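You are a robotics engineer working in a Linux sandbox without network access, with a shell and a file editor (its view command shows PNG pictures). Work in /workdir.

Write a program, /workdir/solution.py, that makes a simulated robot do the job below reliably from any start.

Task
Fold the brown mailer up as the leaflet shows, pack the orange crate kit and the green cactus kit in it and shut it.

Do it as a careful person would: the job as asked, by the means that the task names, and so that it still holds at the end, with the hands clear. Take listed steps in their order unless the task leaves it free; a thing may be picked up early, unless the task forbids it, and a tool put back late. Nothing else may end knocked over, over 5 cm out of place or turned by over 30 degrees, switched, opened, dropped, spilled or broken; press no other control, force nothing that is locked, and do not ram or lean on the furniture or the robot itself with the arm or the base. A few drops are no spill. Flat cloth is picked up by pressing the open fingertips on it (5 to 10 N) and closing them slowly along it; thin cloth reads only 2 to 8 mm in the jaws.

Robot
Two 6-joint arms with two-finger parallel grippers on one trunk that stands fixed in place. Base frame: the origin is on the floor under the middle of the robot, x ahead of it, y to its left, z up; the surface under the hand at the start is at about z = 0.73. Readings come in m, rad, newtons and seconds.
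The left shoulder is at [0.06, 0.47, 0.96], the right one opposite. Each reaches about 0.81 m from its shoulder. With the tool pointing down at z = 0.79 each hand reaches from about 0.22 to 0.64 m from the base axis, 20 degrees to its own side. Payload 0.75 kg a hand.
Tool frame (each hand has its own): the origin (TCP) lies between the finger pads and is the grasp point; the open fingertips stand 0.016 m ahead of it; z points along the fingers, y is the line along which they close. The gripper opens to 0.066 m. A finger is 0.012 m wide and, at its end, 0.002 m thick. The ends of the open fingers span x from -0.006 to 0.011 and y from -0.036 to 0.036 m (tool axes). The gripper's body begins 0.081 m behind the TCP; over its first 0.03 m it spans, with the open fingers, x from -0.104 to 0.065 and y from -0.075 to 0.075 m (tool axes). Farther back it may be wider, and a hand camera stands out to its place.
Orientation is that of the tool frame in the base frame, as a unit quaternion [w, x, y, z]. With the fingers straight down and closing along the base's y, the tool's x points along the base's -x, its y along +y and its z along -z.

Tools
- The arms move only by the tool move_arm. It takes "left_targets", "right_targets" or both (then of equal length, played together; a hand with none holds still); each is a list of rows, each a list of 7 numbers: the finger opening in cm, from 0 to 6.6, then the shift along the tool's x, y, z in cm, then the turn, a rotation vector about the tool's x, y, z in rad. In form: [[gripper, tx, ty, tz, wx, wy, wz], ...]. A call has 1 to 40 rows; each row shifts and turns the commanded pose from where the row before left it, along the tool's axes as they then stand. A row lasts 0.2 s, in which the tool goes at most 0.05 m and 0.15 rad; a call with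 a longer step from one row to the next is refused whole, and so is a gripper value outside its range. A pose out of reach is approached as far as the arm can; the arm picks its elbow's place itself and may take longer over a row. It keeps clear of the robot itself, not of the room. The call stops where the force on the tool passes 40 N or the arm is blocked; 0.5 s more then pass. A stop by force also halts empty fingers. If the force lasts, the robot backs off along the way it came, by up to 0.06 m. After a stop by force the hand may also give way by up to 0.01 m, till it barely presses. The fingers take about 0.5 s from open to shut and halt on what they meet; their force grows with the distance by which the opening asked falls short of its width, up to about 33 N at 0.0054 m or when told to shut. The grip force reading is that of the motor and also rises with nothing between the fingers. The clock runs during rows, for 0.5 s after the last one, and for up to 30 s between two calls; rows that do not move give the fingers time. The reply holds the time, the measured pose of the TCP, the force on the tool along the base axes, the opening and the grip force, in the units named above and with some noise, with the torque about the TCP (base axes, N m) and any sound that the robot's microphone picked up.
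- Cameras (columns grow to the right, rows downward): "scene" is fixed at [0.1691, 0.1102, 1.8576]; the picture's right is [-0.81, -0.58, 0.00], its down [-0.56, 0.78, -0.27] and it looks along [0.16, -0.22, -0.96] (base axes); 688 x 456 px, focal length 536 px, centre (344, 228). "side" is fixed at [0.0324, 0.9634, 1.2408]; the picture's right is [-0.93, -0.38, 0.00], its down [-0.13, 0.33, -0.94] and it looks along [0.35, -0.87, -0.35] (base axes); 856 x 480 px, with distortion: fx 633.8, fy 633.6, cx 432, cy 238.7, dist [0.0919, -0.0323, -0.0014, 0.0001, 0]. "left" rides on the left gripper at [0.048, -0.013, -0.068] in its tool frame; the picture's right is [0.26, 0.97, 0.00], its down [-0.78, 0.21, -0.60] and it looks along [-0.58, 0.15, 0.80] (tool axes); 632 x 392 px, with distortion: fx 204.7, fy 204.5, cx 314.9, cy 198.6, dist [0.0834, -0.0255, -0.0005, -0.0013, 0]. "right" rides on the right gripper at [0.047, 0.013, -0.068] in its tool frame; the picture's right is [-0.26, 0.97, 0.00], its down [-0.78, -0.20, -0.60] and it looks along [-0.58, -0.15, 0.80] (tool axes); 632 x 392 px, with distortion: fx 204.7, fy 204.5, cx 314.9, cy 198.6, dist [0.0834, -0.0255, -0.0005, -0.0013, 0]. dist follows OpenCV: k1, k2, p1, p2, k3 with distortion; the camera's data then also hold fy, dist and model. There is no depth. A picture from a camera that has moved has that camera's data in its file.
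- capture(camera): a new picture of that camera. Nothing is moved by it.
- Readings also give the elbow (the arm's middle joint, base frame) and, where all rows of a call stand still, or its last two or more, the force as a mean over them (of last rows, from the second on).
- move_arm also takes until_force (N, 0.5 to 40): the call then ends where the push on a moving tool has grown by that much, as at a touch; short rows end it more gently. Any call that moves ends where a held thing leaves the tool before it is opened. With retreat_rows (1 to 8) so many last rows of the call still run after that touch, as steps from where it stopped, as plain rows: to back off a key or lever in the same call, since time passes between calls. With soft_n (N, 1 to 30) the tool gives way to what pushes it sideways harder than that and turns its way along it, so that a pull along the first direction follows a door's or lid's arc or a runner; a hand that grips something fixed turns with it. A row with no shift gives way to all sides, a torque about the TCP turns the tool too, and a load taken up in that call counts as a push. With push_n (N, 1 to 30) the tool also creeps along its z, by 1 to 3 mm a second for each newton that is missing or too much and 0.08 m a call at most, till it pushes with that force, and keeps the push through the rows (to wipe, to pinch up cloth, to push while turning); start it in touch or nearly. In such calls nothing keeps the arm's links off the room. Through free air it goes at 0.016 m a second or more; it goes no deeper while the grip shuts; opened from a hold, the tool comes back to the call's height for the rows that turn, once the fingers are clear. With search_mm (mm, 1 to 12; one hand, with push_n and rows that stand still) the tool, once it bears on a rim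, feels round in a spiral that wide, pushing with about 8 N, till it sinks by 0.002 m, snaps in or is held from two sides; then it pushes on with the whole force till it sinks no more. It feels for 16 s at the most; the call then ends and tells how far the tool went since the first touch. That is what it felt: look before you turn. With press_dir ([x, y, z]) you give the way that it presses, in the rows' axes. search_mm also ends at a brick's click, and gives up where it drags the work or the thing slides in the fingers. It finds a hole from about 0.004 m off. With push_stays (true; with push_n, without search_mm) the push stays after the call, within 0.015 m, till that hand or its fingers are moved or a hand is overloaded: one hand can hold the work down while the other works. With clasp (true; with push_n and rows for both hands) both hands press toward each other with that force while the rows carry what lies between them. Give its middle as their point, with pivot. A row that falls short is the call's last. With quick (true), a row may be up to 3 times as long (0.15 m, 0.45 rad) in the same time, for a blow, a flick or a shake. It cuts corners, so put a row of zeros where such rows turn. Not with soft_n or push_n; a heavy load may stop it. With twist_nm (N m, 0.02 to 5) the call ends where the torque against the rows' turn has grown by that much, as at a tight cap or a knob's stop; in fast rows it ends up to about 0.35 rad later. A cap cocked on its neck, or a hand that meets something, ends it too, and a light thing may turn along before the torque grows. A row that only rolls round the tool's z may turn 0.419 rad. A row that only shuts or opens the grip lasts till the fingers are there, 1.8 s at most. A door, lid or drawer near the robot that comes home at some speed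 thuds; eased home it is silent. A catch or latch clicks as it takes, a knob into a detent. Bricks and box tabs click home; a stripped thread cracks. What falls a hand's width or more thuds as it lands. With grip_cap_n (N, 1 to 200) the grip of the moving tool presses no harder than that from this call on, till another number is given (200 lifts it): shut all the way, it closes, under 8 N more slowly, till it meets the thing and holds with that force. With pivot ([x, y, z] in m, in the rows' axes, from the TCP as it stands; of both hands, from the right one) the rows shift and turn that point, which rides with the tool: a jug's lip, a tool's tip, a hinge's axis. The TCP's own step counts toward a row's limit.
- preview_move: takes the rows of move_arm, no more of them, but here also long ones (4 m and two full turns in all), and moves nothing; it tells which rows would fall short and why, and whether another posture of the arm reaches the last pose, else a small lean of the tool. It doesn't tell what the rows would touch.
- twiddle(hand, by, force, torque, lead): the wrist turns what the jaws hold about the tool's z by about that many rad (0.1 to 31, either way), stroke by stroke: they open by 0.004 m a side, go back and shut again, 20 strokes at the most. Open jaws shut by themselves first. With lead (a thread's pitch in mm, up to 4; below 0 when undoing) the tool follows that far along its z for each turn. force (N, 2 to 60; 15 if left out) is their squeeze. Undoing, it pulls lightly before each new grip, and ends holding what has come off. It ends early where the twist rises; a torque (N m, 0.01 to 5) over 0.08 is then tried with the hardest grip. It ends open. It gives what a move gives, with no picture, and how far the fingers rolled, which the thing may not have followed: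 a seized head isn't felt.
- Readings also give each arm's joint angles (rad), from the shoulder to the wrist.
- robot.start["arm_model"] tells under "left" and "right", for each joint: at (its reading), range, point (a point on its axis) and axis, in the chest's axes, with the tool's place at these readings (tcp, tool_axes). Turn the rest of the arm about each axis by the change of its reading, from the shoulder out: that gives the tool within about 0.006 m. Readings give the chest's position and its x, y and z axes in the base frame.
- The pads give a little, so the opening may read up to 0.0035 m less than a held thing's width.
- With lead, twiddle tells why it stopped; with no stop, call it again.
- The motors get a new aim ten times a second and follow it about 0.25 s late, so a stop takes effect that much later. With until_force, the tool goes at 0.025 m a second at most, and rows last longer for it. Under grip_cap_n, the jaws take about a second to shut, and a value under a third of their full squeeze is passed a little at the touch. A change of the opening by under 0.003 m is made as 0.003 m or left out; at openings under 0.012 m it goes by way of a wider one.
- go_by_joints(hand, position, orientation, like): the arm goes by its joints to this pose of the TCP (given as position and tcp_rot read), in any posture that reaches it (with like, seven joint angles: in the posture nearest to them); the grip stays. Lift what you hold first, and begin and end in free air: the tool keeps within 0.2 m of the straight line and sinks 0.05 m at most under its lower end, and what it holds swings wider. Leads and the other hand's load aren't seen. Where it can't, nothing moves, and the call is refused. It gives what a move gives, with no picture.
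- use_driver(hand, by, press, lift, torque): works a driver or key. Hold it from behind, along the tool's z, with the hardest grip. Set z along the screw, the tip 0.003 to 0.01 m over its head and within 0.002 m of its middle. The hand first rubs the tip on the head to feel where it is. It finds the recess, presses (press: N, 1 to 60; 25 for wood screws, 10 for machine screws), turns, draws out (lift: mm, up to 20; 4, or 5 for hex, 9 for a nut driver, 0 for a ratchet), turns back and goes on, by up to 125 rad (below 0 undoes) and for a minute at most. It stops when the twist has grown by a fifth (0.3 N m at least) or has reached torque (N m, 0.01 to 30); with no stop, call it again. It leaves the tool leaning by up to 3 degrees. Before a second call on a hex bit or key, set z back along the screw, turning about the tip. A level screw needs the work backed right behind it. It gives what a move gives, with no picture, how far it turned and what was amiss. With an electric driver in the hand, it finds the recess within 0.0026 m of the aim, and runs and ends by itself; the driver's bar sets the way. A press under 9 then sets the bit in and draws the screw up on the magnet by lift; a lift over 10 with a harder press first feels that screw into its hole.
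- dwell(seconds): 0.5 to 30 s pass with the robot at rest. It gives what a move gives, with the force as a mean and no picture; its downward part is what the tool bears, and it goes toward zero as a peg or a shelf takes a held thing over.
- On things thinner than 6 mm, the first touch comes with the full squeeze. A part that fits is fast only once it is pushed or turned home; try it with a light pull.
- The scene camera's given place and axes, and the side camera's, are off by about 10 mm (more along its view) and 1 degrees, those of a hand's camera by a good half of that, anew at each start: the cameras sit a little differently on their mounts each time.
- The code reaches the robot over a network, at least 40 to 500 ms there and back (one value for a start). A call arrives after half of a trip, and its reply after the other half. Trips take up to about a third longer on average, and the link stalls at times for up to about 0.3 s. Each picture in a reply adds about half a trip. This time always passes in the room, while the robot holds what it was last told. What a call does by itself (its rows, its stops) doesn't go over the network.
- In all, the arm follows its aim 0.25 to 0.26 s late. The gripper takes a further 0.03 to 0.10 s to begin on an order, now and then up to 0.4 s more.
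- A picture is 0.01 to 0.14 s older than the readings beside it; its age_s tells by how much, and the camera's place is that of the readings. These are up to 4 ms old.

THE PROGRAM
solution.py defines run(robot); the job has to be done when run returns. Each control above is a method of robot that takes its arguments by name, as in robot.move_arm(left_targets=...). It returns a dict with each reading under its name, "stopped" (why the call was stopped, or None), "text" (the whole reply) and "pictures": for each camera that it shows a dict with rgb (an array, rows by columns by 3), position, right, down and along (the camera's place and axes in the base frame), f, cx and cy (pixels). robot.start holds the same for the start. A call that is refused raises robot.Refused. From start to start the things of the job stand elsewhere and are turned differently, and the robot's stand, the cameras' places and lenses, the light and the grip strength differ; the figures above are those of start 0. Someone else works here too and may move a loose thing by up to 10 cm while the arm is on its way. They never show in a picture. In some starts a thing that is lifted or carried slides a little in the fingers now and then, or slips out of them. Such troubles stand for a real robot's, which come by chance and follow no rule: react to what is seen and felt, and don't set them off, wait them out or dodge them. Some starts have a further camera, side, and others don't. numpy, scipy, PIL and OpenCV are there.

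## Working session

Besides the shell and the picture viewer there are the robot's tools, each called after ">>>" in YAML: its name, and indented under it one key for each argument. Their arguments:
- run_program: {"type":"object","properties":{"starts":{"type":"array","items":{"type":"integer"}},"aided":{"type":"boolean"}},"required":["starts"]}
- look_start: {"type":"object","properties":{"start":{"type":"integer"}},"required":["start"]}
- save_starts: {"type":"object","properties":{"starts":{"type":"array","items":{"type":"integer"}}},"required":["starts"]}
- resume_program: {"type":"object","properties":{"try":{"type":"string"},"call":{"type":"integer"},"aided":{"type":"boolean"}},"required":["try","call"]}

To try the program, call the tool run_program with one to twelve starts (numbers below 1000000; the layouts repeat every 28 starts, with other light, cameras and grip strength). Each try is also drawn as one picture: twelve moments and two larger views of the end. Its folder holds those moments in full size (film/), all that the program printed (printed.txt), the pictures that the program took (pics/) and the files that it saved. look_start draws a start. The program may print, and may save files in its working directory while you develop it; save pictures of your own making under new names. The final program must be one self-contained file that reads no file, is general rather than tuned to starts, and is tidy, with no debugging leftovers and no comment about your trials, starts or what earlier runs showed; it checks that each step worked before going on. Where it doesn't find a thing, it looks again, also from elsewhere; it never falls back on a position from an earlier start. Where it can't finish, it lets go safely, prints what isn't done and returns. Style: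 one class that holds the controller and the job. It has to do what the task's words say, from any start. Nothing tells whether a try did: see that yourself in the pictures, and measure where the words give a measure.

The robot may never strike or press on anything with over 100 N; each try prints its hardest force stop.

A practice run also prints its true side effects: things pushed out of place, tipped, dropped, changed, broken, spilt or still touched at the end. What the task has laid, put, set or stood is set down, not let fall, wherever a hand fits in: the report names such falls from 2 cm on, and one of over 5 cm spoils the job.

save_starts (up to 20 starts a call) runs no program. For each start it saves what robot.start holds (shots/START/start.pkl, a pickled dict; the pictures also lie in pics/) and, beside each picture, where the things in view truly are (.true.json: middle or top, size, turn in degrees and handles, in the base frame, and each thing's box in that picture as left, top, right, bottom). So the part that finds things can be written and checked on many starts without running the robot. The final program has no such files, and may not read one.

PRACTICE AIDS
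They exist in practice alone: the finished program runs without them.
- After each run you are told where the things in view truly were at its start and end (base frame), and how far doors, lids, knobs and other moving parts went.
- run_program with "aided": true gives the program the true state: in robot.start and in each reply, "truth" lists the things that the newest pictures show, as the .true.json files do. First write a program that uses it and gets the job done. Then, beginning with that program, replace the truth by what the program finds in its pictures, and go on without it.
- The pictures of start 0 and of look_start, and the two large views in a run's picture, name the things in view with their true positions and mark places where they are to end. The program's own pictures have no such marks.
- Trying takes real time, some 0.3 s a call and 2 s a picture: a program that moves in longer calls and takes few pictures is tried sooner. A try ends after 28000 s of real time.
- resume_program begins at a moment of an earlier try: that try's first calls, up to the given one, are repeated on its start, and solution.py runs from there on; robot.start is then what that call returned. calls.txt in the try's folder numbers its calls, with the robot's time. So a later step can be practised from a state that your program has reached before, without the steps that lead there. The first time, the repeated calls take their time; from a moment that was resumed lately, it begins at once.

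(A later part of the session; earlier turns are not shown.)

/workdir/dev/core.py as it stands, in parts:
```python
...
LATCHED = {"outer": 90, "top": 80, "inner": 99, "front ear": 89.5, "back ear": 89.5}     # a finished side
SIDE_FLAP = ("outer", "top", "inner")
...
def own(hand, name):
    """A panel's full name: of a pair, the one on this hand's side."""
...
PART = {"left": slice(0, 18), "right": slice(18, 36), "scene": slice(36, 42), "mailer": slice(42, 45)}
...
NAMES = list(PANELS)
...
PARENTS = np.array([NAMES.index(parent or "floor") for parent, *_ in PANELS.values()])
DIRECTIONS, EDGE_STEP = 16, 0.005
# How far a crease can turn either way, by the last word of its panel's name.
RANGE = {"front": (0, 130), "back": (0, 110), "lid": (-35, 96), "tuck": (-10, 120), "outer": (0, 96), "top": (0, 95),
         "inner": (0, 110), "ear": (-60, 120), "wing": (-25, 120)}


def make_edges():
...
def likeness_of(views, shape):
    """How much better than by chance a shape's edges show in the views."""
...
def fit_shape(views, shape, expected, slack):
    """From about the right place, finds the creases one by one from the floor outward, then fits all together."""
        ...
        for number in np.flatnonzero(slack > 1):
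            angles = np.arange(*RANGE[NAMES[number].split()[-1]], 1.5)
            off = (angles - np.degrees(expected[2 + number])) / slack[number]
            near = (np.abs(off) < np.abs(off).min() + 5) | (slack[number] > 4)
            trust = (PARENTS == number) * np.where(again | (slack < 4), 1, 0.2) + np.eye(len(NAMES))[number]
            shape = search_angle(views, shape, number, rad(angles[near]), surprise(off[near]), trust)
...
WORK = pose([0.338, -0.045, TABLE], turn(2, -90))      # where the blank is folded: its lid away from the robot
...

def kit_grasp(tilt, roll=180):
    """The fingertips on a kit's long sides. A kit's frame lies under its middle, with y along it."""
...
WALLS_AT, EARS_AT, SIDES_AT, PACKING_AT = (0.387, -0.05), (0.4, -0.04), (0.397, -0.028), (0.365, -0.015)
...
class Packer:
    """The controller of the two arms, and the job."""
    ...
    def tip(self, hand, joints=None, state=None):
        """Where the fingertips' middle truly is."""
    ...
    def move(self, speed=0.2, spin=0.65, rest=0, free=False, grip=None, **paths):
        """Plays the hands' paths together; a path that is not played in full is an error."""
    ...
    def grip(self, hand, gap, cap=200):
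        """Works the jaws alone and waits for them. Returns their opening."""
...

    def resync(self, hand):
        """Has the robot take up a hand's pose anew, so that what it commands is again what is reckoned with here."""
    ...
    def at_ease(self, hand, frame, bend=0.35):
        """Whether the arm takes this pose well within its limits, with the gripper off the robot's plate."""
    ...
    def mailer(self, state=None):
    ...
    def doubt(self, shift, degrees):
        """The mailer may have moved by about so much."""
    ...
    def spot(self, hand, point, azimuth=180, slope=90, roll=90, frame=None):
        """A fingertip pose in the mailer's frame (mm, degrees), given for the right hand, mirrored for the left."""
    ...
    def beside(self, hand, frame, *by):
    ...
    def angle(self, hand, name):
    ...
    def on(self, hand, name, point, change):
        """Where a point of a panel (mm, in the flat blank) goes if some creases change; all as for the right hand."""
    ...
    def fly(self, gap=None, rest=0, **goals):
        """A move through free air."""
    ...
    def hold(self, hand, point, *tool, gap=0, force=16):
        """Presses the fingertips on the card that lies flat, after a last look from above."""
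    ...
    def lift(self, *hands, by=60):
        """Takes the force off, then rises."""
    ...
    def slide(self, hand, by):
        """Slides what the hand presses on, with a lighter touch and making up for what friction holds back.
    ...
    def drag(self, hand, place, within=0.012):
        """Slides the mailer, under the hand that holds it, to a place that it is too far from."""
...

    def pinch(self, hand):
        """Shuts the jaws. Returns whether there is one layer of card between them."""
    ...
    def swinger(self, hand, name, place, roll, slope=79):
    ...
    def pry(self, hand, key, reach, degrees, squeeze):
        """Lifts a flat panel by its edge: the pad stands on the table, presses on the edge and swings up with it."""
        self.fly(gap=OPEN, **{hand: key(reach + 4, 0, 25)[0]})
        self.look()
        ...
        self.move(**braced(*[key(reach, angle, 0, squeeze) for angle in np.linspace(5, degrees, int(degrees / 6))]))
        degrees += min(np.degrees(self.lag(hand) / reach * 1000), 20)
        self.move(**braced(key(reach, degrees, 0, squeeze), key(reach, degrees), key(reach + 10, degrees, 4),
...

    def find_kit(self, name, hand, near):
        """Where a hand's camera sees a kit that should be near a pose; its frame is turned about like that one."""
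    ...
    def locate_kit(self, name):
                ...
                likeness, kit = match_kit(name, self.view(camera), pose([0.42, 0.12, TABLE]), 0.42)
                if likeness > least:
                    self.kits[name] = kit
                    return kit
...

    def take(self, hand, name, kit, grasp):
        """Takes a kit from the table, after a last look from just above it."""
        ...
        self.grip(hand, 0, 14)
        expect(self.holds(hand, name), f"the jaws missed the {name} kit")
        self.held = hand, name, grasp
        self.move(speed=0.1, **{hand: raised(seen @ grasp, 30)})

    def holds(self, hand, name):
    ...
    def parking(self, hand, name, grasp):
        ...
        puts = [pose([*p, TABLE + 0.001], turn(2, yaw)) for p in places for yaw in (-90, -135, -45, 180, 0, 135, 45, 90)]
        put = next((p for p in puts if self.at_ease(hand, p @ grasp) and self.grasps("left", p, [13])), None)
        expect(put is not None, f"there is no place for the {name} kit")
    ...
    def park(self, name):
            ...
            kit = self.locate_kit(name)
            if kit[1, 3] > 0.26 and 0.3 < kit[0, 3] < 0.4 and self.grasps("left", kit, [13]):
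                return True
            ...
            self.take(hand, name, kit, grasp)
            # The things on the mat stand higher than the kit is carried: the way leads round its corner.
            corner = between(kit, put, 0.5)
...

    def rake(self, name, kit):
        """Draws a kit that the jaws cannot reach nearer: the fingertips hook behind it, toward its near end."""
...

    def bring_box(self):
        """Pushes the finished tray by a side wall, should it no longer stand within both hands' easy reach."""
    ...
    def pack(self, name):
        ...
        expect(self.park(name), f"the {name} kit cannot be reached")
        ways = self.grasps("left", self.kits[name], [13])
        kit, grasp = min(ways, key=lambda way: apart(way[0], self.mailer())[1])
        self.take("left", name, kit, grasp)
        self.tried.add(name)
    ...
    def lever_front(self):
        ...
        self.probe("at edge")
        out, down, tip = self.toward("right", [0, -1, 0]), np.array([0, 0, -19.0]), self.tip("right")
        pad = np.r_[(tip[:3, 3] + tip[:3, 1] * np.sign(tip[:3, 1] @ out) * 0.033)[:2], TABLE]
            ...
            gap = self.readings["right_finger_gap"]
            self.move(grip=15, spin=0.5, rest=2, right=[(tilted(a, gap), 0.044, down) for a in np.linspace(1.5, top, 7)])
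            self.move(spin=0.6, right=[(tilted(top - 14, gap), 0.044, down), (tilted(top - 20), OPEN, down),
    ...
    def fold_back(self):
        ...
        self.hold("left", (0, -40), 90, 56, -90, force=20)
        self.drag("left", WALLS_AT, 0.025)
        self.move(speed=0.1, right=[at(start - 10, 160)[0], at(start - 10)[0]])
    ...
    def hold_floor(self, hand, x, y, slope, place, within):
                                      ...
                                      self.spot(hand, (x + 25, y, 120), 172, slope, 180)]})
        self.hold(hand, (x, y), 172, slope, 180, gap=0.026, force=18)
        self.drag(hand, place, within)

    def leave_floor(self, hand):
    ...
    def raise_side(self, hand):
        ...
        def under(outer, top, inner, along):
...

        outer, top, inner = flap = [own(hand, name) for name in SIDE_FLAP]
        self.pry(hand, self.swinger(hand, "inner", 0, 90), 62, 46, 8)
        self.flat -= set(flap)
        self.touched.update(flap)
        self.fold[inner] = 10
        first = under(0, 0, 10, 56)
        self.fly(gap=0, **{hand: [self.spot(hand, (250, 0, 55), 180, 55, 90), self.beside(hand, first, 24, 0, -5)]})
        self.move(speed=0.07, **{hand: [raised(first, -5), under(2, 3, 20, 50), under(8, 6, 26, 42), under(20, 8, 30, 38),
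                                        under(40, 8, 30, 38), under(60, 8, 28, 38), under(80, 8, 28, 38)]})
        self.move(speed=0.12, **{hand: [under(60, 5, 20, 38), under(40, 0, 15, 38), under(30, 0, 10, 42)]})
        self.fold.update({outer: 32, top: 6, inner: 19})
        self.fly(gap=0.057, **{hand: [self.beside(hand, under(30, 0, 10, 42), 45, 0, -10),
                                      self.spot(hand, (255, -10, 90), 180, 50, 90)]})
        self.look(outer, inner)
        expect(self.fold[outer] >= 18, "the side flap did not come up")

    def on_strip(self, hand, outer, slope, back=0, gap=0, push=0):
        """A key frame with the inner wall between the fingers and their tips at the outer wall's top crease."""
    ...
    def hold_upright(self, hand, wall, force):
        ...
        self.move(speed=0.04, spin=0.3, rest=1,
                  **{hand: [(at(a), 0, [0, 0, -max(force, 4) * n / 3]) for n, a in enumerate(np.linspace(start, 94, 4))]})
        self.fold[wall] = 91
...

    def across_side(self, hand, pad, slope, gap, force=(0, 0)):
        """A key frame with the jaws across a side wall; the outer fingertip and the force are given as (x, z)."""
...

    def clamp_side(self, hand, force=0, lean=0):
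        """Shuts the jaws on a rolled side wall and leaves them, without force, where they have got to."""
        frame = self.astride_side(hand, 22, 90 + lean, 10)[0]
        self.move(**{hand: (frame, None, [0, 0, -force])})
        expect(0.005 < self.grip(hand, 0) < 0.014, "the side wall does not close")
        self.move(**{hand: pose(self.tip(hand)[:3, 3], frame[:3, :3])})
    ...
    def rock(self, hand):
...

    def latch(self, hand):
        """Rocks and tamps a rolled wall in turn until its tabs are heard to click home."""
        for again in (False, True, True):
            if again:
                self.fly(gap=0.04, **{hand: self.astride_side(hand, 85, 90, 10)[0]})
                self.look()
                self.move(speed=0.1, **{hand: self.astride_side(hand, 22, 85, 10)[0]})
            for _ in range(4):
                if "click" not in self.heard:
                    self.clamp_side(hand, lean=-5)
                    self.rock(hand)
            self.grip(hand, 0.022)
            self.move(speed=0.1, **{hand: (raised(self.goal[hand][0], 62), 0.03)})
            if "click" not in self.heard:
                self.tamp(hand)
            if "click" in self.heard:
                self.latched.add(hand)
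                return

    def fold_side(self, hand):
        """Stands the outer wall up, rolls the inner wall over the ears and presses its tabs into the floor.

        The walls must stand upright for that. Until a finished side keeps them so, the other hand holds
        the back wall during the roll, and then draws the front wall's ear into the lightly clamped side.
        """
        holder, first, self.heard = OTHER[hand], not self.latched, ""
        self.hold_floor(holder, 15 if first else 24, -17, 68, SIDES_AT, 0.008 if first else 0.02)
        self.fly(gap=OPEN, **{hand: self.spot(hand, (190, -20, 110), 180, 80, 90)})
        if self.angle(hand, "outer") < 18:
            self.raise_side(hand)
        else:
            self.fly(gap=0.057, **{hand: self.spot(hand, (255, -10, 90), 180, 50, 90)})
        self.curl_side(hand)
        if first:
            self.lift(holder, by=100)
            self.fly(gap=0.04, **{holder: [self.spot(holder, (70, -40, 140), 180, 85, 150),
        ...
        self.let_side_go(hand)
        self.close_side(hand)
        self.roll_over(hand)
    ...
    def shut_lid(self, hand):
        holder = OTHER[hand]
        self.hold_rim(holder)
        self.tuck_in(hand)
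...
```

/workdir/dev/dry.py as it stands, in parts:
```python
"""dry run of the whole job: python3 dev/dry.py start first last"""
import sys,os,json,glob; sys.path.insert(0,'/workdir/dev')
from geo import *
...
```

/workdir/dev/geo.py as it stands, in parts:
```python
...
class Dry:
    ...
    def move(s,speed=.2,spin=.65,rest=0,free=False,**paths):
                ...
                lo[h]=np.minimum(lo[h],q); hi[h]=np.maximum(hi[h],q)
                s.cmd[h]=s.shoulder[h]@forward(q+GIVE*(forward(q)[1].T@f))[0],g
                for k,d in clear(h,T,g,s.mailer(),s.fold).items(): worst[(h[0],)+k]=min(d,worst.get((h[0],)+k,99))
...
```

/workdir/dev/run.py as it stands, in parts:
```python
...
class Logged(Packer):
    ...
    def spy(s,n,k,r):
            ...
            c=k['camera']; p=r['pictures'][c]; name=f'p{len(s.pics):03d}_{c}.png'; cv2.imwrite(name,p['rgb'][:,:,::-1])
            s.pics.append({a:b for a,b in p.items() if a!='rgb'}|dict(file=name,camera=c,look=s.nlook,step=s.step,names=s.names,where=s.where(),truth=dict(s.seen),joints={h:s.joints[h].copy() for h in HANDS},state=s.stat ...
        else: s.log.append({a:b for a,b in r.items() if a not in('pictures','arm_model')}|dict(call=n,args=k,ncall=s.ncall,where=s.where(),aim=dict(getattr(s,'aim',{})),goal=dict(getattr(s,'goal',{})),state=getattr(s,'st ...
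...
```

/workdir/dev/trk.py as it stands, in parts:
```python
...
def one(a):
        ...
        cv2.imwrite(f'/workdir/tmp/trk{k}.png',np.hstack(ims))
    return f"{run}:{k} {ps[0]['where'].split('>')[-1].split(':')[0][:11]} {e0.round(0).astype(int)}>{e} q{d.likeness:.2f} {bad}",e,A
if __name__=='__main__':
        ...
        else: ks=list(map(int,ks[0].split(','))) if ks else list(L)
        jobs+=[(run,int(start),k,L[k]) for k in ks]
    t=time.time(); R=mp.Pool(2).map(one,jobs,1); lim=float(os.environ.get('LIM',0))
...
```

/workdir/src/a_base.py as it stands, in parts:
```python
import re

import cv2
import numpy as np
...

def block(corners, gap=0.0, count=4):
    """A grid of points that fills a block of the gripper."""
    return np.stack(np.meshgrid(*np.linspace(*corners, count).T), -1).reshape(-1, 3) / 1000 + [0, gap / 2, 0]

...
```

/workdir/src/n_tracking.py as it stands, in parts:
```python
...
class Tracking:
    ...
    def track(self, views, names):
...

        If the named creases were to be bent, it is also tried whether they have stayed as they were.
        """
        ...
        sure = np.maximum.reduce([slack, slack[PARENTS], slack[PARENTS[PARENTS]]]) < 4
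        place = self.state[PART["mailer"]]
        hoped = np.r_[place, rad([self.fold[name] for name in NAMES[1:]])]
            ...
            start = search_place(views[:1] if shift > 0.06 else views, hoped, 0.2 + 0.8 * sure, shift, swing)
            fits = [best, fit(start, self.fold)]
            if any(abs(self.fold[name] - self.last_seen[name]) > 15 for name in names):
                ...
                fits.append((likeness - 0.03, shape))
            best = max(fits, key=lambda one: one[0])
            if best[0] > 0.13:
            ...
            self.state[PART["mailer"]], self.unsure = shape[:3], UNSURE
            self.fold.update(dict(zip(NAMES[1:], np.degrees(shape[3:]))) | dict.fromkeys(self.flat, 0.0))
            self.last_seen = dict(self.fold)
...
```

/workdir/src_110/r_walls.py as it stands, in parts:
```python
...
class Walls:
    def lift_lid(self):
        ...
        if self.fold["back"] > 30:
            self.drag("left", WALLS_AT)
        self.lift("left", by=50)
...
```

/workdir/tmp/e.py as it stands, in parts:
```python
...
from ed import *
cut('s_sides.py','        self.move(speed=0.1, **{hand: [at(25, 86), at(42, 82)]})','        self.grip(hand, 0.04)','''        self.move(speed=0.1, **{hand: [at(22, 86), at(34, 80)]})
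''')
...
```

```bash
cd /workdir && for s in 175 180 189; do echo "--- $s"; W=190 dev/LG 111 $s 'lfe|lbe|L|rw' | awk '/== 11/,/== 13/' | grep -E "twist|front |back |closed|up |in |clamped|rocked|opened|tamp|look|mishap|==|STOPP" | sed -E 's/ le[-0-9,]+ g[0-9.]+//' | cut -c1-170 | head -${N:-52} | tail -36; done
```

```text
--- 175
385   twist re1,1,-1 g2.3 | 398,-28,-100 F=82 B=58 ro=3 rt=93 ri=3 rfe=84 rbe=83
392 look48 hold_upright:1713 q0.25  | 403,-23,-100 tilt1 B=59 ro=31 rt=49 ri=5 rfe=84 rbe=83
395   back re-3,3,3 g2.3 | 403,-19,-100 tilt2 B=82 ro=27 rt=51 ri=5 rfe=84 rbe=82
401 look49 let_side_go:1697 q0.28 rt~24 ri~39 | 406,-18,-98 F=81 B=82 ro=25 rt=48 ri=11
403   closed re-2,-0,-0 g56.6 | 406,-18,-98 B=82 ro=67 rt=67 ri=21 rfe=84 rbe=85
404   up re-0,2,-1 g57.0 | 404,-17,-98 F=81 B=82 ro=91 rt=58 ri=20 rfe=92 rbe=92
405   in re-0,-0,-2 g39.1 [o90.0 t70.2 tab 49.4,10.9] | 404,-17,-98 F=81 B=82 ro=90 rt=70 ri=80 rfe=92 rbe=90
406   in re-0,-1,-4 g14.8 [o89.7 t68.4 tab 76.4,2.8] | 404,-16,-98 F=81 B=82 ro=90 rt=68 ri=107 rfe=90 rbe=90
409   clamped re0,-0,-1 g8.7 [o89.9 t69.3 tab 81.5,2.5] | 403,-18,-98 F=82 B=82 ro=90 rt=69 ri=111 rfe=90 rbe=90
410   rocked re1,1,-2 g9.5 [o90.4 t70.1 tab 81.5,2.3] | 404,-18,-98 F=82 B=82 ro=90 rt=70 ri=110 rfe=90 rbe=90
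413   opened re2,-1,-6 g21.7 [o89.8 t66.7 tab 76.2,3.0] | 404,-18,-97 F=82 B=82 ro=90 rt=67 ri=108 rfe=90 rbe=90
416   clamped re0,0,-0 g8.7 [o89.9 t68.9 tab 81.5,2.5] | 403,-19,-97 F=82 B=82 ro=90 rt=69 ri=111 rfe=90 rbe=90
417   rocked re1,1,-1 g9.5 [o90.4 t71.0 tab 81.5,2.2] | 404,-19,-97 F=82 B=82 ro=90 rt=71 ri=109 rfe=90 rbe=90
420   opened re0,-1,-4 g21.7 [o89.9 t67.5 tab 74.3,3.1] | 404,-18,-97 F=82 B=82 ro=90 rt=68 ri=106 rfe=90 rbe=90
423   clamped re0,0,-0 g8.7 [o89.9 t69.4 tab 81.6,2.5] | 404,-19,-97 F=82 B=82 ro=90 rt=69 ri=111 rfe=90 rbe=90
424   rocked re1,1,-1 g9.5 [o90.4 t72.4 tab 81.5,2.1] | 404,-19,-97 F=82 B=82 ro=90 rt=72 ri=108 rfe=90 rbe=90
427   opened re1,-1,-5 g21.7 [o89.9 t68.3 tab 74.9,3.0] | 404,-19,-97 F=82 B=82 ro=90 rt=68 ri=106 rfe=90 rbe=90
430   clamped re-0,0,-0 g8.7 [o89.9 t69.5 tab 81.6,2.5] | 404,-19,-97 F=82 B=82 ro=90 rt=70 ri=111 rfe=90 rbe=90
431   rocked re1,0,-1 g9.9 [o90.4 t73.5 tab 81.5,1.9] | 404,-19,-97 F=82 B=82 ro=90 rt=74 ri=107 rfe=90 rbe=90
434   opened re0,-1,-5 g21.7 [o89.4 t70.8 tab 73.9,2.9] | 404,-19,-97 F=82 B=82 ro=89 rt=71 ri=102 rfe=89 rbe=89
439   tamp 4 re-3,1,3 g0.0 | 405,-20,-96 B=82 ro=54 rt=50 ri=67 rfe=91 rbe=90
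440   tamp 8 re-1,1,3 g0.0 | 405,-20,-96 B=83 ro=53 rt=50 ri=67 rfe=89 rbe=88
441   tamp 14 re-1,1,3 g0.0 | 405,-20,-96 B=83 ro=53 rt=48 ri=69 rfe=88 rbe=87
442   tamp 20 re-1,1,2 g0.0 | 405,-20,-96 B=83 ro=52 rt=48 ri=70 rfe=88 rbe=87
447 look50 latch:1815 q0.18 B~80 ro~89 rt~81 ri~98 | 405,-20,-96 B=83 ro=51 rt=48 ri=66 rfe=84 rbe=83
   STOPPED latch:1816 stopped in row 4 (right hand): the force on the tool passed its limit at 52 N (the reading
   STOPPED latch:1816 stopped in row 2 (right hand): the force on the tool passed its limit at 56 N (the reading
449   mishap: stopped in row 2 (right hand): the force on the tool passed its limit at 56 N (the readings are from after the stop); the commanded pose is now the measured
459 look51  q0.30 B~69 rt~81 ri~19 | 409,-15,-95 ro=49 rt=52 ri=41 rfe=84 rbe=83
464 look52 hold_floor>hold:1079 q0.27 rt~80 ri~19 | 409,-15,-95 F=83 B=72 ro=49 rt=52 ri=41 rfe=84 rbe=83
471 look53 hold_floor>drag:1110 q0.25 rt~79 ri~19 | 392,-26,-94 F=82 B=71 ro=48 rt=51 ri=40 rfe=84 rbe=83
475   mishap: the jaws missed the side flap re-1,2,4 g0.0 | 392,-25,-94 F=82 B=71 ro=25 rt=72 ri=46 rfe=84 rbe=77
485 look54  q0.31 rt~75 ri~15 | 391,-21,-94 ro=39 rt=51 ri=41 rfe=84 rbe=78
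490 look55 hold_floor>hold:1079 q0.28 rt~75 ri~15 | 391,-21,-94 F=78 B=70 ro=39 rt=51 ri=41 rfe=84 rbe=78
496 look56 hold_floor>drag:1110 q0.27 rt~76 ri~14 | 395,-28,-94 F=78 B=69 ro=40 rt=51 ri=41 rfe=84 rbe=78
500   mishap: the jaws missed the side flap re-2,1,4 g0.0 | 395,-28,-94 F=78 B=70 ro=19 rt=70 ri=50 rfe=84 rbe=75
--- 180
405 look52 hold_upright:1713 q0.19  | 395,-20,-102 tilt1 B=60 ro=28 rt=51 ri=7 rfe=84 rbe=85
408   back re-1,5,0 g2.3 | 394,-18,-102 tilt1 F=87 B=92 ro=29 rt=50 ri=7 rfe=84 rbe=88
414 look53 let_side_go:1697 q0.22  | 394,-17,-101 F=87 B=92 ro=23 rt=47 ri=13
416   closed re-0,-2,-3 g57.3 | 396,-14,-101 B=92 ro=74 rt=74 ri=20 rfe=87 rbe=89
417   up re3,-1,-5 g57.6 | 393,-10,-104 B=92 ro=77 rt=69 ri=27 rfe=88 rbe=89
   STOPPED roll_over:1764 stopped in row 12 (right hand): the held thing left the tool; the commanded pose is now th
419   in re5,-0,-7 g38.4 [o88.9 t58.0 tab 62.9,7.1] | 393,-10,-103 F=86 B=91 ro=89 rt=58 ri=105 rfe=89 rbe=90
420   in re3,-4,-5 g15.1 [o90.3 t62.6 tab 81.4,3.2] | 391,-15,-103 tilt1 F=86 B=91 ro=90 rt=63 ri=117 rfe=90 rbe=90
423   clamped re1,-1,-2 g8.8 [o90.3 t63.0 tab 81.4,3.1] | 389,-21,-102 tilt1 F=86 B=91 ro=90 rt=63 ri=117 rfe=90 rbe=90
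424   rocked re4,-2,-3 g9.6 [o90.4 t64.9 tab 81.4,2.9] | 387,-23,-102 F=86 B=91 ro=90 rt=65 ri=115 rfe=90 rbe=90
427   opened re6,-1,-4 g22.0 [o89.8 t65.3 tab 76.0,3.2] | 388,-24,-101 F=86 B=91 ro=90 rt=65 ri=110 rfe=90 rbe=90
430   clamped re0,-0,-0 g8.8 [o90.1 t66.5 tab 81.5,2.8] | 388,-23,-101 F=86 B=91 ro=90 rt=66 ri=113 rfe=90 rbe=90
431   rocked re2,-1,-1 g9.8 [o90.4 t68.1 tab 81.4,2.6] | 388,-24,-101 F=86 B=91 ro=90 rt=68 ri=112 rfe=90 rbe=90
434   opened re7,-2,-6 g21.9 [o90.2 t67.9 tab 80.3,2.6] | 388,-24,-101 F=86 B=91 ro=90 rt=68 ri=111 rfe=90 rbe=90
437   clamped re0,0,-0 g8.8 [o90.0 t68.3 tab 81.5,2.6] | 388,-23,-102 F=86 B=91 ro=90 rt=68 ri=112 rfe=90 rbe=90
438   rocked re3,-0,-1 g9.7 [o90.4 t69.4 tab 81.6,2.4] | 387,-25,-102 F=86 B=91 ro=90 rt=69 ri=111 rfe=90 rbe=90
441   opened re6,-1,-5 g21.9 [o90.2 t68.6 tab 78.7,2.6] | 387,-25,-101 F=86 B=91 ro=90 rt=69 ri=109 rfe=90 rbe=90
444   clamped re0,0,0 g8.8 [o90.0 t68.7 tab 81.6,2.5] | 389,-23,-102 F=86 B=91 ro=90 rt=69 ri=111 rfe=90 rbe=90
445   rocked re2,0,-1 g9.8 [o90.4 t69.7 tab 81.5,2.4] | 389,-24,-102 F=86 B=91 ro=90 rt=70 ri=110 rfe=90 rbe=90
448   opened re6,-1,-6 g22.0 [o90.2 t68.6 tab 80.2,2.5] | 389,-24,-101 F=86 B=91 ro=90 rt=69 ri=110 rfe=90 rbe=90
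453   tamp 4 re2,-1,1 g0.0 | 392,-26,-99 B=92 ro=54 rt=45 ri=74 rfe=88 rbe=88
454   tamp 8 re2,-1,1 g0.0 | 392,-26,-99 B=92 ro=54 rt=44 ri=75 rfe=88 rbe=88
455   tamp 14 re2,-1,1 g0.0 | 392,-26,-99 B=92 ro=55 rt=42 ri=78 rfe=88 rbe=88
456   tamp 20 re2,-1,1 g0.0 | 392,-26,-99 B=92 ro=55 rt=39 ri=80 rfe=88 rbe=88
461 look54 latch:1815 q0.15 ro~87 rt~81 ri~97 rbe~102 | 393,-26,-99 B=92 ro=52 rt=39 ri=67 rfe=84 rbe=88
   STOPPED latch:1816 stopped in row 4 (right hand): the force on the tool passed its limit at 59 N (the reading
   STOPPED latch:1816 stopped in row 2 (right hand): the force on the tool passed its limit at 53 N (the reading
463   mishap: stopped in row 2 (right hand): the force on the tool passed its limit at 53 N (the readings are from after the stop); the commanded pose is now the measured
473 look55  q0.30 F~89 B~72 rt~80 ri~28 rbe~99 | 403,-17,-98 ro=40 rt=43 ri=66 rfe=82 rbe=82
478 look56 hold_floor>hold:1079 q0.30 rt~80 ri~27 rbe~98 | 403,-17,-98 F=87 B=72 ro=40 rt=43 ri=66 rfe=82 rbe=82
486 look57 hold_floor>drag:1110 q0.29 rt~80 ri~26 rbe~98 | 386,-28,-98 F=83 B=69 ro=43 rt=43 ri=66 rfe=82 rbe=82
490   mishap: the jaws missed the side flap re1,2,2 g0.0 | 385,-27,-98 F=83 B=71 ro=23 rt=54 ri=67 rfe=82 rbe=69
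500 look58  q0.29 rt~82 ri~26 rbe~93 | 383,-21,-97 ro=37 rt=43 ri=67 rfe=82 rbe=69
505 look59 hold_floor>hold:1079 q0.26 rt~82 ri~25 rbe~92 | 383,-21,-97 F=82 B=71 ro=37 rt=43 ri=67 rfe=82 rbe=69
511 look60 hold_floor>drag:1110 q0.27 rt~82 ri~24 rbe~92 | 395,-25,-96 F=81 B=70 ro=38 rt=43 ri=66 rfe=82 rbe=69
515   mishap: the jaws missed the side flap re2,2,3 g0.0 | 395,-25,-96 F=81 B=72 ro=23 rt=53 ri=69 rfe=82 rbe=66
--- 189
338   closed re-1,-0,1 g57.4 | 408,-17,-100 B=92 ro=62 rt=67 ri=24 rfe=87 rbe=89
339   up re1,0,1 g58.2 | 403,-10,-105 B=92 ro=81 rt=60 ri=26 rfe=89 rbe=89
340   in re-2,-1,-2 g37.8 [o88.1 t62.3 tab 55.4,10.1] | 403,-10,-105 F=88 B=91 ro=88 rt=62 ri=93 rfe=89 rbe=89
341   in re-1,-0,-3 g14.3 [o90.1 t67.5 tab 81.4,2.7] | 403,-12,-104 F=88 B=91 ro=90 rt=68 ri=112 rfe=90 rbe=90
344   clamped re1,1,-2 g9.0 [o90.0 t68.0 tab 81.5,2.6] | 402,-18,-102 F=88 B=91 ro=90 rt=68 ri=112 rfe=90 rbe=90
345   rocked re1,3,-3 g9.8 [o90.4 t69.4 tab 81.4,2.4] | 403,-18,-102 F=88 B=91 ro=90 rt=69 ri=111 rfe=90 rbe=90
348   opened re0,2,-3 g22.1 [o90.1 t69.0 tab 73.7,3.0] | 403,-18,-101 F=88 B=91 ro=90 rt=69 ri=104 rfe=90 rbe=90
351   clamped re-0,0,-0 g9.0 [o90.0 t69.7 tab 81.4,2.4] | 403,-18,-101 F=88 B=91 ro=90 rt=70 ri=110 rfe=90 rbe=90
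352   rocked re1,1,-1 g9.8 [o90.4 t75.3 tab 81.5,1.7] | 404,-18,-101 F=88 B=91 ro=90 rt=75 ri=105 rfe=90 rbe=90
355   opened re2,3,-2 g21.8 [o90.2 t74.9 tab 80.3,1.8] | 404,-18,-101 F=88 B=91 ro=90 rt=75 ri=104 rfe=90 rbe=90
358   clamped re0,0,-0 g9.0 [o89.8 t75.1 tab 81.6,1.8] | 403,-19,-101 F=88 B=91 ro=90 rt=75 ri=105 rfe=90 rbe=90
359   rocked re1,2,-1 g10.1 [o90.4 t78.1 tab 81.5,1.4] | 404,-18,-101 F=88 B=91 ro=90 rt=78 ri=102 rfe=90 rbe=90
362   opened re2,3,-2 g21.8 [o90.2 t77.4 tab 80.3,1.5] | 404,-18,-101 F=88 B=91 ro=90 rt=77 ri=102 rfe=90 rbe=90
365   clamped re-0,0,-0 g9.0 [o89.8 t77.5 tab 81.5,1.5] | 404,-19,-100 F=88 B=91 ro=90 rt=78 ri=103 rfe=90 rbe=90
366   rocked re1,1,-1 g10.1 [o90.4 t79.5 tab 81.5,1.2] CLICK | 404,-19,-100 F=88 B=91 ro=90 rt=80 ri=101 rfe=90 rbe=90
369   opened re2,4,-3 g22.1 [o90.3 t79.4 tab 80.2,1.3] CLICK | 404,-19,-100 F=88 B=91 ro=90 rt=79 ri=100 rfe=90 rbe=90
380 look41 fold_side:1865 q0.29  | 405,-19,-101 F=88 B=91 ro=90 rt=79 ri=100 rfe=90 rbe=90
383   clamped re-0,0,0 g8.4 CLICK | 405,-19,-101 F=88 B=91 ro=90 rt=80 ri=100 rfe=90 rbe=90
391 look42 fold_side:1870 q0.30 F~89 B~91 | 401,-28,-90 ro=90 rt=80 ri=100 rfe=90 rbe=90
== 12 fold the left side wall (call 392, 785s, real cpu 100s)
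397 look43 hold_floor>hold:1079 q0.27  | 401,-28,-90 F=88 B=91 ro=90 rt=80 ri=100 rfe=90 rbe=90
403 look44 raise_side>pry:1133 q0.27  | 399,-30,-91 F=88 B=89 ro=90 rt=79 ri=100 rfe=90 rbe=90
414 look45 raise_side:1667 q0.27 lo~36 | 400,-31,-92 F=88 B=89 li=19 ro=90 rt=79 ri=100 rfe=90 rbe=90
417   twist re0,3,2 g25.5 | 400,-31,-92 F=88 B=89 lo=6 lt=80 li=14 ro=90 rt=79 ri=100 rfe=90 rbe=90
424 look46 let_side_go:1697 q0.27  | 400,-31,-92 F=88 B=89 lo=28 lt=41 li=14 ro=90 rt=79 ri=100 rfe=90 rbe=90
426   closed re0,3,2 g25.5 | 400,-31,-92 F=88 lo=77 lt=53 li=21 ro=90 rt=79 ri=100 rfe=90 rbe=90
427   up re0,3,2 g25.5 | 400,-31,-92 F=88 B=89 lo=90 lt=55 li=23 ro=90 rt=79 ri=100 rfe=90 rbe=90
428   in re0,3,2 g25.5 [o90.3 t99.4 tab 48.6,7.4] | 400,-31,-92 F=88 B=89 lo=90 lt=99 li=50 ro=90 rt=79 ri=100 rfe=90 rbe=90
429   in re0,3,2 g25.5 [o89.2 t76.0 tab 70.8,2.8] | 400,-31,-92 F=88 B=89 lo=89 lt=76 li=95 ro=90 rt=79 ri=100 rfe=90 rbe=90
432   clamped re-0,3,2 g25.5 [o89.9 t70.8 tab 81.5,2.3] | 400,-30,-92 F=88 B=89 lo=90 lt=71 li=109 ro=90 rt=79 ri=100 rfe=90 rbe=90
433   rocked re0,3,2 g25.5 [o90.4 t79.9 tab 81.4,1.2] CLICK | 400,-30,-92 F=88 B=89 lo=90 lt=80 li=100 ro=90 rt=79 ri=100 rfe=90 rbe=90
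436   opened re-0,3,2 g25.5 [o89.6 t79.9 tab 80.3,1.3] CLICK | 400,-30,-92 F=89 B=89 lo=90 lt=80 li=99 ro=90 rt=79 ri=100 rfe=90 rbe=90
445 look47 fold_side:1865 q0.31  | 399,-31,-92 F=89 B=89 lo=90 lt=80 li=99 rt=79
448   clamped re-2,-1,2 g40.3 CLICK | 398,-27,-93 F=89 B=89 lo=90 lt=80 li=100 rt=79 ri=100
456 look48 fold_side:1870 q0.30 F~91 B~88 | 371,-6,-90 lo=90 lt=80 li=99 ro=90 rt=79 ri=100 rfe=90 rbe=90
== 13 pack the orange kit (call 457, 907s, real cpu 113s)
```

```bash
cd /workdir && cat > tmp/e1.py <<'EOF'
import sys; sys.path.insert(0,'/workdir/dev')
from ed import *
sub('a_base.py',("def block(corners, gap=0.0, count=4):","def block(ends, gap=0.0, count=4):"),("np.linspace(*corners, count)","np.linspace(*ends, count)"),
    ("import re\n","import re\nfrom itertools import product\n"))
# --- pry
cut('o_hands.py','        self.fly(gap=OPEN, **{hand: key(reach + 4, 0, 25)[0]})','        degrees += min(','''        self.fly(gap=OPEN, **{hand: key(reach + 7, 0, 25)[0]})
        self.look()
        self.move(speed=0.04, **{hand: [key(reach + 7, 0), key(reach + 7, 0, down=9)]})
        frame, gap, force = self.goal[OTHER[hand]]

        def braced(*keys):
            return {hand: list(keys), OTHER[hand]: [(frame, gap, force - 0.8 * k[2] * [1, 1, 0]) for k in keys]}

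        self.move(**braced(*[key(reach, 0, push=push, down=down) for push, down in ((3, 6), (6, 4), (9, 3), (12, 2), (12, 1))]))
        self.probe("squeezed")
        swing = [key(reach, angle, 0, squeeze) for angle in np.linspace(10, degrees, int(degrees / 6))]
        self.move(**braced(key(reach, 2, 0, 12), key(reach, 5, 0, 10), *swing))
''')
sub('o_hands.py',('''    def pinch(self, hand):''','''    def square(self, hand):
        """Turns the mailer square about the other hand's fingertips, by the side flap that still lies flat."""
        holder, place = OTHER[hand], self.state[PART["mailer"]]
        if abs(wrap(place[2] - rad(-90))) < rad(3.5) or own(hand, "inner") not in self.flat:
            return
        self.hold(hand, (175, 0), 180, 80, 90, force=12)
        frame, gap, force = self.goal[holder]
        self.move(**{holder: (frame, gap, force / 2)})
        swing, pivot = rot([0, 0, rad(-90) - self.state[PART["mailer"]][2]]), self.tip(holder)[:3, 3]
        lever = self.tip(hand)[:3, 3] - pivot
        self.slide(hand, swing @ lever - lever)
        self.move(**{holder: (frame, gap, force)})
        self.lift(hand, by=90)
        self.state[PART["mailer"]] = *(pivot + swing @ (self.mailer()[:3, 3] - pivot))[:2], rad(-90)
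        self.doubt(0.005, 4)
        self.look()

    def pinch(self, hand):'''))
sub('o_hands.py',('''        holder, place = OTHER[hand], self.state[PART["mailer"]]
        if abs(wrap(place[2] - rad(-90))) < rad(3.5) or''','''        holder = OTHER[hand]
        if apart(self.mailer(), WORK)[1] < rad(3.5) or'''))
sub('r_walls.py',('''gap=0.026, force=18)
''','''gap=0.026, force=18)
        self.square(OTHER[hand])
'''),("np.array([0, 0, -19.0])","np.array([0, 0, -16.0])"),("grip=15, spin=0.5","grip=15, spin=0.4"),('self.drag("left", WALLS_AT, 0.025)','self.drag("left", WALLS_AT)'))
# --- tracker
sub('d_edges.py',('''DIRECTIONS, EDGE_STEP''','''BEYOND = sum(np.linalg.matrix_power(np.triu(np.eye(len(NAMES))[PARENTS].T, 1), n) for n in (1, 2, 3))   # what hangs on each
DIRECTIONS, EDGE_STEP'''),
 ('''"wing": (-25, 120)}
''','''"wing": (-25, 120)}
LIMITS = np.array([RANGE[name.split()[-1]] for name in NAMES[1:]])
'''),
 ('np.arange(*RANGE[NAMES[number].split()[-1]], 1.5)','np.arange(*LIMITS[number - 1], 1.5)'),
 ('trust = (PARENTS == number) * np.where','trust = BEYOND[number] * np.where'))
cut('n_tracking.py','        If the named creases were to be bent','        place = self.state[PART["mailer"]]','''        It is also tried whether the named creases have stayed as they were last seen.
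        """
        def fit(start, fold, slack):
            expected = np.r_[place, rad([fold[name] for name in NAMES[1:]])]
            shape = fit_shape(views, start, expected, slack)
            if norm((shape - start)[:3] * [1, 1, 0.15]) > 0.005:
                shape = fit_shape(views, shape, expected, slack)
            return likeness_of(views, shape), shape

        fixed = {own(hand, part) for hand in self.latched for part in (*LATCHED, "front", "back")} | self.flat
        slack = np.array([0.7 if name in fixed | {"floor"} else 15 if name in names else 3 for name in NAMES])
        sure = np.maximum.reduce([slack, slack[PARENTS], slack[PARENTS[PARENTS]]]) < 4
''')
cut('n_tracking.py','            fits = [best, fit(start, self.fold)]','            best = max(fits','''            fits = [best, fit(start, self.fold, slack)]
            if names:
                likeness, shape = fit(start, self.last_seen, np.minimum(slack, 3))
                bent = any(abs(self.fold[name] - self.last_seen[name]) > 8 for name in NAMES)
                self.note_down(f"hoped {fits[1][0]:.3f} unchanged {likeness:.3f} {bent}")
                fits.append((likeness + (-0.015 if bent else 0.008), shape))
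''')
sub('n_tracking.py',('''            self.fold.update(dict(zip(NAMES[1:], np.degrees(shape[3:]))) | dict.fromkeys(self.flat, 0.0))''',
'''            self.fold.update(zip(NAMES[1:], np.clip(np.degrees(shape[3:]), *LIMITS.T)))
            self.fold.update(dict.fromkeys(self.flat, 0.0))'''))
# --- sides
cut('s_sides.py','        outer, top, inner = flap =','        self.move(speed=0.12, **{hand: [under(60, 5','''        outer, top, inner = flap = [own(hand, name) for name in SIDE_FLAP]
        first = under(0, 0, 13, 54)
        for _ in range(3):
            if self.on(hand, "inner", (220, 0, 0), {})[2] < 13:
                self.fold.update({outer: 0, top: 0})
                self.pry(hand, self.swinger(hand, "inner", 0, 90), 62, 56, 8)
                self.flat.discard(inner)
                self.fold[inner] = 23
                self.fly(gap=OPEN, **{hand: self.spot(hand, (250, 0, 65), 180, 55, 90)})
                self.look(inner)
        expect(self.on(hand, "inner", (220, 0, 0), {})[2] >= 13, "the side flap's edge did not come up")
        self.flat -= set(flap)
        self.touched.update(flap)
        self.fly(gap=0, **{hand: [self.spot(hand, (250, 0, 55), 180, 55, 90), self.beside(hand, first, 28, 0, 0)]})
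        self.move(speed=0.07, **{hand: [first, under(2, 3, 20, 50), under(8, 6, 26, 42), under(20, 8, 30, 38),
                                        under(40, 8, 30, 38), under(60, 8, 28, 38), under(80, 8, 28, 38)]})
''')
sub('s_sides.py',("{outer: 32, top: 6, inner: 19}","{outer: 32, top: 6, inner: 22}"),
 ("-max(force, 4) * n / 3]) for n, a in enumerate(np.linspace(start, 94, 4))]})","-max(force, 4) * share]) for share, a in zip((0.5, 0.7, 0.9, 1), np.linspace(start, 94, 4))]})"),
 ('''    def across_side(self''','''    def stand_walls(self, hand):
        """The hand leaves the floor, draws the front wall upright and then keeps the back wall so."""
        self.lift(hand, by=100)
        self.fly(gap=0.04, **{hand: [self.spot(hand, (70, -40, 140), 180, 85, 150), self.spot(hand, (90, -40, 140), 180, 90, 0)]})
        self.look("front")
        for _ in range(3):
            if self.fold["front"] < 86:
                self.hold_upright(hand, "front", 0)
                self.leave_ear(hand)
                self.probe("front")
            self.hold_upright(hand, "back", 13)
            self.probe("back")
            self.look("back", "front")
            if self.fold["back"] > 86 and self.fold["front"] > 83:
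                return
            self.leave_ear(hand)
        raise RuntimeError("the walls do not stand upright")

    def across_side(self'''),
 ('''    def clamp_side(self, hand, force=0, lean=0):''','''    def clamp_side(self, hand, height=22, lean=0):'''),
 ('''        frame = self.astride_side(hand, 22, 90 + lean, 10)[0]
        self.move(**{hand: (frame, None, [0, 0, -force])})
''','''        frame = self.astride_side(hand, height, 90 + lean, 10)[0]
        self.move(speed=0.1, **{hand: frame})
'''))
cut('s_sides.py','    def latch(self, hand):','        self.close_side(hand)','''    def latch(self, hand):
        """Rocks a rolled wall, gripping it nearer and nearer to its top, until its tabs are heard to click home."""
        for height in (22, 34, 42, 42, 47, 42, 47, 42):
            if "click" not in self.heard:
                self.clamp_side(hand, height, -5)
                self.rock(hand)
        self.grip(hand, 0.022)
        self.move(speed=0.1, **{hand: (self.astride_side(hand, 85, 90, 10)[0], 0.03)})
        if "click" not in self.heard:
            self.look(*(own(hand, name) for name in SIDE_FLAP))
            if self.angle(hand, "outer") > 80:
                self.tamp(hand)
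        if "click" in self.heard:
            self.latched.add(hand)

    def fold_side(self, hand):
        """Stands the outer wall up, rolls the inner wall over the ears and presses its tabs into the floor.

        The front and back walls must stand upright for that; until a finished side keeps them so, the other hand does.
        """
        holder, first, self.heard = OTHER[hand], not self.latched, ""
        self.hold_floor(holder, 15 if first else 24, -17, 68, SIDES_AT, 0.008 if first else 0.02)
        self.fly(gap=OPEN, **{hand: self.spot(hand, (190, -20, 110), 180, 80, 90)})
        if self.angle(hand, "outer") < 18:
            self.raise_side(hand)
        else:
            self.fly(gap=0.057, **{hand: self.spot(hand, (255, -10, 90), 180, 50, 90)})
        curled = self.angle(hand, "top") + self.angle(hand, "inner") > 78
        if not curled:
            self.curl_side(hand)
        if first:
            self.stand_walls(holder)
        if not curled:
            self.let_side_go(hand)
''')
# --- kits
cut('q_kits.py','def kit_grasp(','    def find_kit(','''# Ways to take a kit: how the hand is tilted along it, how far toward its near end (mm), how skewed and how leaned.
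PLAIN_WAYS = [(tilt, 0, 0, 0) for tilt in (13, -13, 25, -25)]
FAR_WAYS = sorted(product((-25, -31, -37, -43), (8, 16), (0, 9, -9, 17, -17), (0, 8, -8)),
                  key=lambda way: norm(np.divide(way, (20, 30, 18, 9))))


def kit_grasp(tilt, end, skew, lean):
    """The fingertips on a kit's long sides, in its frame: as they hold it, and as they come down around it."""
    point, tool = mm(0, end - 0.2 * tilt, 7), facing(90, 90 - tilt, 180)
    return pose(point, tool), pose(point, turn(2, skew) @ turn(1, lean) @ tool)


class Kits:
    def grasps(self, hand, kit, ways=PLAIN_WAYS[:1]):
        """Of these ways to take a kit, those that the hand manages: the kit's frame, the grasp and the approach."""
        every = [(kit @ pose(rotation=turn(2, half)), *kit_grasp(*way)) for way in ways for half in (0, 180)]
        return [one for one in every if all(self.at_ease(hand, raised(one[0] @ one[2], up)) for up in (0, 60))]

''')
cut('q_kits.py','    def take(self','        expect(self.holds(hand, name), f"the jaws','''    def take(self, hand, name, kit, grasp, approach):
        """Takes a kit from the table, after a last look from just above it."""
        self.fly(gap=OPEN, rest=1, **{hand: [raised(kit @ approach, height) for height in (110, -45 / approach[2, 2])]})
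        seen = self.find_kit(name, hand, kit)
        expect(apart(seen, kit)[1] < 0.4, f"the {name} kit has been turned")
        self.move(speed=0.08, rest=1, **{hand: [raised(seen @ approach, 28), seen @ approach]})
        self.grip(hand, 0, 14)
''')
cut('q_kits.py','            if kit[1, 3] > 0.26','            # The things on the mat','''            if kit[1, 3] > 0.26 and 0.3 < kit[0, 3] < 0.4 and self.grasps("left", kit):
                return True
            hand, kit, grasp, approach = next(((h, *one) for ways in (PLAIN_WAYS, *zip(FAR_WAYS)) for h in HANDS
                                               for one in self.grasps(h, kit, ways)), [None] * 4)
            expect(hand, f"the {name} kit is out of reach")
            put = self.parking(hand, name, grasp)
            self.take(hand, name, kit, grasp, approach)
''')
cut('q_kits.py','    def rake(','    def bring_box(','')
sub('q_kits.py',("raised(seen @ grasp, 30)})","raised(seen @ approach, 30)})"),('self.grasps("left", p, [13])','self.grasps("left", p)'),
 ('''        ways = self.grasps("left", self.kits[name], [13])
        kit, grasp = min(ways, key=lambda way: apart(way[0], self.mailer())[1])
        self.take("left", name, kit, grasp)''','''        kit, grasp, _ = min(self.grasps("left", self.kits[name]), key=lambda one: apart(one[0], self.mailer())[1])
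        self.take("left", name, kit, grasp, grasp)'''),
 ('''                if likeness > least:
''','''                if likeness > (0.42 if self.latched and apart(kit, self.mailer())[0] < 0.16 else least):
'''))
sub('/workdir/dev/run.py',("latched=set(s.latched),","latched=set(s.latched),flat=set(s.flat),last_seen=dict(s.last_seen),"))
cut('/workdir/dev/dry.py','    def rake(','    def resync(','''    def take(s,h,n,k,g,a):
        if abs(a[2,2])<.92 or apart(g,a)[1]>.01: print('   pulled',h,n,k[:2,3]*1000,'slope',round(np.degrees(np.arcsin(-g[2,2]))),'end',round(g[1,3]*1000),'askew',round(np.degrees(apart(g,a)[1])))
        Packer.take(s,h,n,k,g,a)
''')
sub('/workdir/dev/geo.py',("s.cmd[h]=s.shoulder[h]@forward(q+GIVE*(forward(q)[1].T@f))[0],g","s.cmd[h]=leaned(s.shoulder[h]@forward(q+GIVE*(forward(q)[1].T@f))[0],s.shoulder[h][:3,3]),g"))
EOF
python3 tmp/e1.py && python3 dev/build.py && python3 -c "
import sys; sys.path.insert(0,'dev')
from core import *
for n,b in zip(NAMES,BEYOND): print(n,[NAMES[i] for i in np.flatnonzero(b)][:9], b.max())
import time; t=time.time()
for i in range(200): leaned(pose([.3,0,.75],facing(0,60,90)),np.array([.06,.47,.96]))
print((time.time()-t)/200)
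" | head -24; cat dev/data.py; python3 -c "
import json,glob
T={t['name']:t for f in glob.glob('/workdir/shots/9/pics/*.true.json') for t in json.load(open(f))['things']}
for n,t in T.items():
    if 'mailer' not in n: print(n,{k:v for k,v in t.items() if k not in('name','box')})"
```

```text
floor ['front', 'back', 'lid', 'tuck', 'left outer', 'left top', 'left inner', 'left front ear', 'left back ear'] 1.0
front ['left front ear', 'right front ear'] 1.0
back ['lid', 'tuck', 'left back ear', 'left wing', 'right back ear', 'right wing'] 1.0
lid ['tuck', 'left wing', 'right wing'] 1.0
tuck [] 0.0
left outer ['left top', 'left inner'] 1.0
left top ['left inner'] 1.0
left inner [] 0.0
left front ear [] 0.0
left back ear [] 0.0
left wing [] 0.0
right outer ['right top', 'right inner'] 1.0
right top ['right inner'] 1.0
right inner [] 0.0
right front ear [] 0.0
right back ear [] 0.0
right wing [] 0.0
0.0007910919189453125
"""recorded looks, for work on the tracker"""
import sys; sys.path.insert(0,'/workdir/dev')
from run import *
class Off(Packer):
    def __init__(s): pass
def looks(run,start):
    d=glob.glob(f'/workdir/runs/{int(run):03d}_start{start}')[0]; log,pics=pickle.load(open(d+'/log.pkl','rb')); out={}
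    for p in pics:
        p['path']=d+'/'+p['file']
        if p['names'] is not None and not(p['names'] and p['names'][0] in KITS): out.setdefault(p['look'],[]).append(p)
    return out,pics
def load(p):
    p=dict(p); p['rgb']=cv2.imread(p['path'])[:,:,::-1].copy(); p['given']=given_pose(p); c=p['camera']; p['all joints']=p['joints']
    if c in HANDS: p['given']=inv(p['tcp'][c]@pose(FINGERTIP))@p['given']; p['joints']=p['joints'][c]
    return p
def offline(ps):
    p=ps[0]; d=Off(); d.state=p['state'].copy(); d.spread=p['spread'].copy(); d.fold=dict(p['fold']); d.shoulder=p['shoulder']; d.joints=dict(p['joints']); d.latched=set()
    d.readings={h+'_finger_gap':p['gaps'][h] for h in HANDS}; return d
def truth(ps):
    T={}
    for p in ps: T.update(p['truth'])
    m=T.get('brown mailer'); place=np.array([*m['centre'][:2],rad(m['yaw'])]) if m else None
    return place,{n:T[l]['now'] for n,l in LONG.items() if l in T}
def overlay(d,p,zoom=3,size=(700,460),centre=(0,.02,.04),both=True,cam=None,at=None):
    cam=inv(d.camera_pose(p)) if cam is None else cam; c=pixels(p,apply(cam@d.mailer(),np.array(centre))) if at is None else at
    M=np.array([[zoom,0,size[0]/2-zoom*c[0]],[0,zoom,size[1]/2-zoom*c[1]]]); im=cv2.warpAffine(p['rgb'][:,:,::-1].copy(),M,size,flags=cv2.INTER_CUBIC); raw=im.copy()
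    for n,F in panel_frames(d.fold).items():
        for z,col in((.003,(0,255,0)),(0,(255,0,0)))[:1+both]:
            o=corners(n,z); o=np.vstack([np.linspace(a,b,int(norm(a-b)/.006)+2) for a,b in zip(o,np.roll(o,-1,0))])
            X=apply(cam@d.mailer()@F,o)
            for u in pixels(p,X[X[:,2]>.01])@M[:,:2].T+M[:,2]:
                if 0<=u[0]<size[0] and 0<=u[1]<size[1]: cv2.circle(im,(int(u[0]*8),int(u[1]*8)),8,col,-1,cv2.LINE_AA,3)
    return raw,im
orange crate kit {'centre': [0.65, 0.11, 0.738], 'size': [0.085, 0.05, 0.017], 'yaw': 100.0, 'tilt': 0, 'foot_top_z': [0.73, 0.747]}
green cactus kit {'centre': [0.534, 0.092, 0.739], 'size': [0.075, 0.045, 0.018], 'yaw': -5.0, 'tilt': 0, 'foot_top_z': [0.73, 0.748]}
plant shelf board {'centre': [0.536, 0.624, 0.734], 'size': [0.136, 0.03, 0.008], 'yaw': -91.0, 'tilt': 0, 'foot_top_z': [0.73, 0.738]}
```

```bash
cd /workdir && python3 - <<'EOF'
import sys; sys.path.insert(0,'/workdir/dev')
from ed import *
sub('/workdir/dev/trk.py',("    return d\ndef one","""    d.flat,d.last_seen=ps[0].get('flat'),ps[0].get('last_seen'); d.said=''
    def nd(t): d.said=t
    d.note_down=nd
    return d
def one"""),
("        jobs+=[(run,int(start),k,L[k]) for k in ks]","""        seen=dict.fromkeys(PANELS,0.)
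        for k in sorted(L):
            p=L[k][0]; p.setdefault('last_seen',dict(seen)); p.setdefault('flat',{own(h,n) for h in HANDS for n in SIDE_FLAP if not any(p['fold'][own(h,m)] for m in SIDE_FLAP)}); seen.update(truth(L[k])[1])
        jobs+=[(run,int(start),k,L[k]) for k in ks if L[k][0]['names'] or not os.environ.get('NAMED')]"""),
("q{d.likeness:.2f} {bad}","q{d.likeness:.2f} {bad} {d.said[6:].replace('unchanged ','')}"))
EOF
time NAMED=1 LIM=4 python3 dev/trk.py 111:195 111:189 111:180 2>&1 | cut -c1-190
```

```text
111:23 lift_lid [-1  4  0]>[-0.8  0.6  0.4] q0.30 B*:42>41(39) 0.296 0.184 True
111:37 fold_ears [-3  1  0]>[-0.9 -0.1 -0.2] q0.29 rbe*:85>58(84) 0.290 0.251 True
111:39 fold_ear [0 0 0]>[ 0.8  0.5 -0.1] q0.26 rbe:66>68(84) 0.263 0.260 True
111:40 fold_ear [1 0 0]>[-0.6  2.2  0.1] q0.23 B:53>54(57) rbe:68>69(84) 0.226 0.216 True
111:41 fold_ears [-4  5  1]>[-1.3  1.2 -0.3] q0.30 rbe:70>61(84) 0.298 0.267 True
111:45 raise_side [-1  1  0]>[-1.7  1.3 -0.1] q0.27 B:54>55(58) rbe:58>67(84) 0.273 0.286 True
111:32 fold_ear [-1 -1  0]>[-1.3  0.1 -0.5] q0.25 B:49>53(58) L:-1>0(-6) 0.249 0.218 True
111:40 let_side_go [-2 -3 -1]>[ 0.1 -0.9 -0. ] q0.25 rt:47>23(44) ri*:11>39(14) 0.250 0.089 True
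111:36 fold_ear [-1 -1  0]>[-0.  -0.8 -0.2] q0.24 F*:91>88(91) 0.238 0.214 True
111:41 fold_ear [ 1 -1  0]>[-0.9 -0.6 -0.6] q0.27 B:54>56(59) 0.266 0.246 True
111:46 raise_side [-2 -3 -2]>[-0.5  1.  -0.4] q0.31 B:56>57(60) 0.310 0.159 True
111:47 hold_uprigh [-4 -1  0]>[-1.   1.4 -0.3] q0.26 ri:12>15(7) 0.261 0.245 True
111:48  [-3  2  2]>[-1.  -0.3 -0.3] q0.31 rt*:57>50(43) ri*:9>8(14) 0.309 0.312 True
n 59 median [-0.7  0.2 -0.3] mad [0.4 0.8 0.2] 3.0s each
real	1m29.640s
user	2m52.934s
sys	0m4.022s
```

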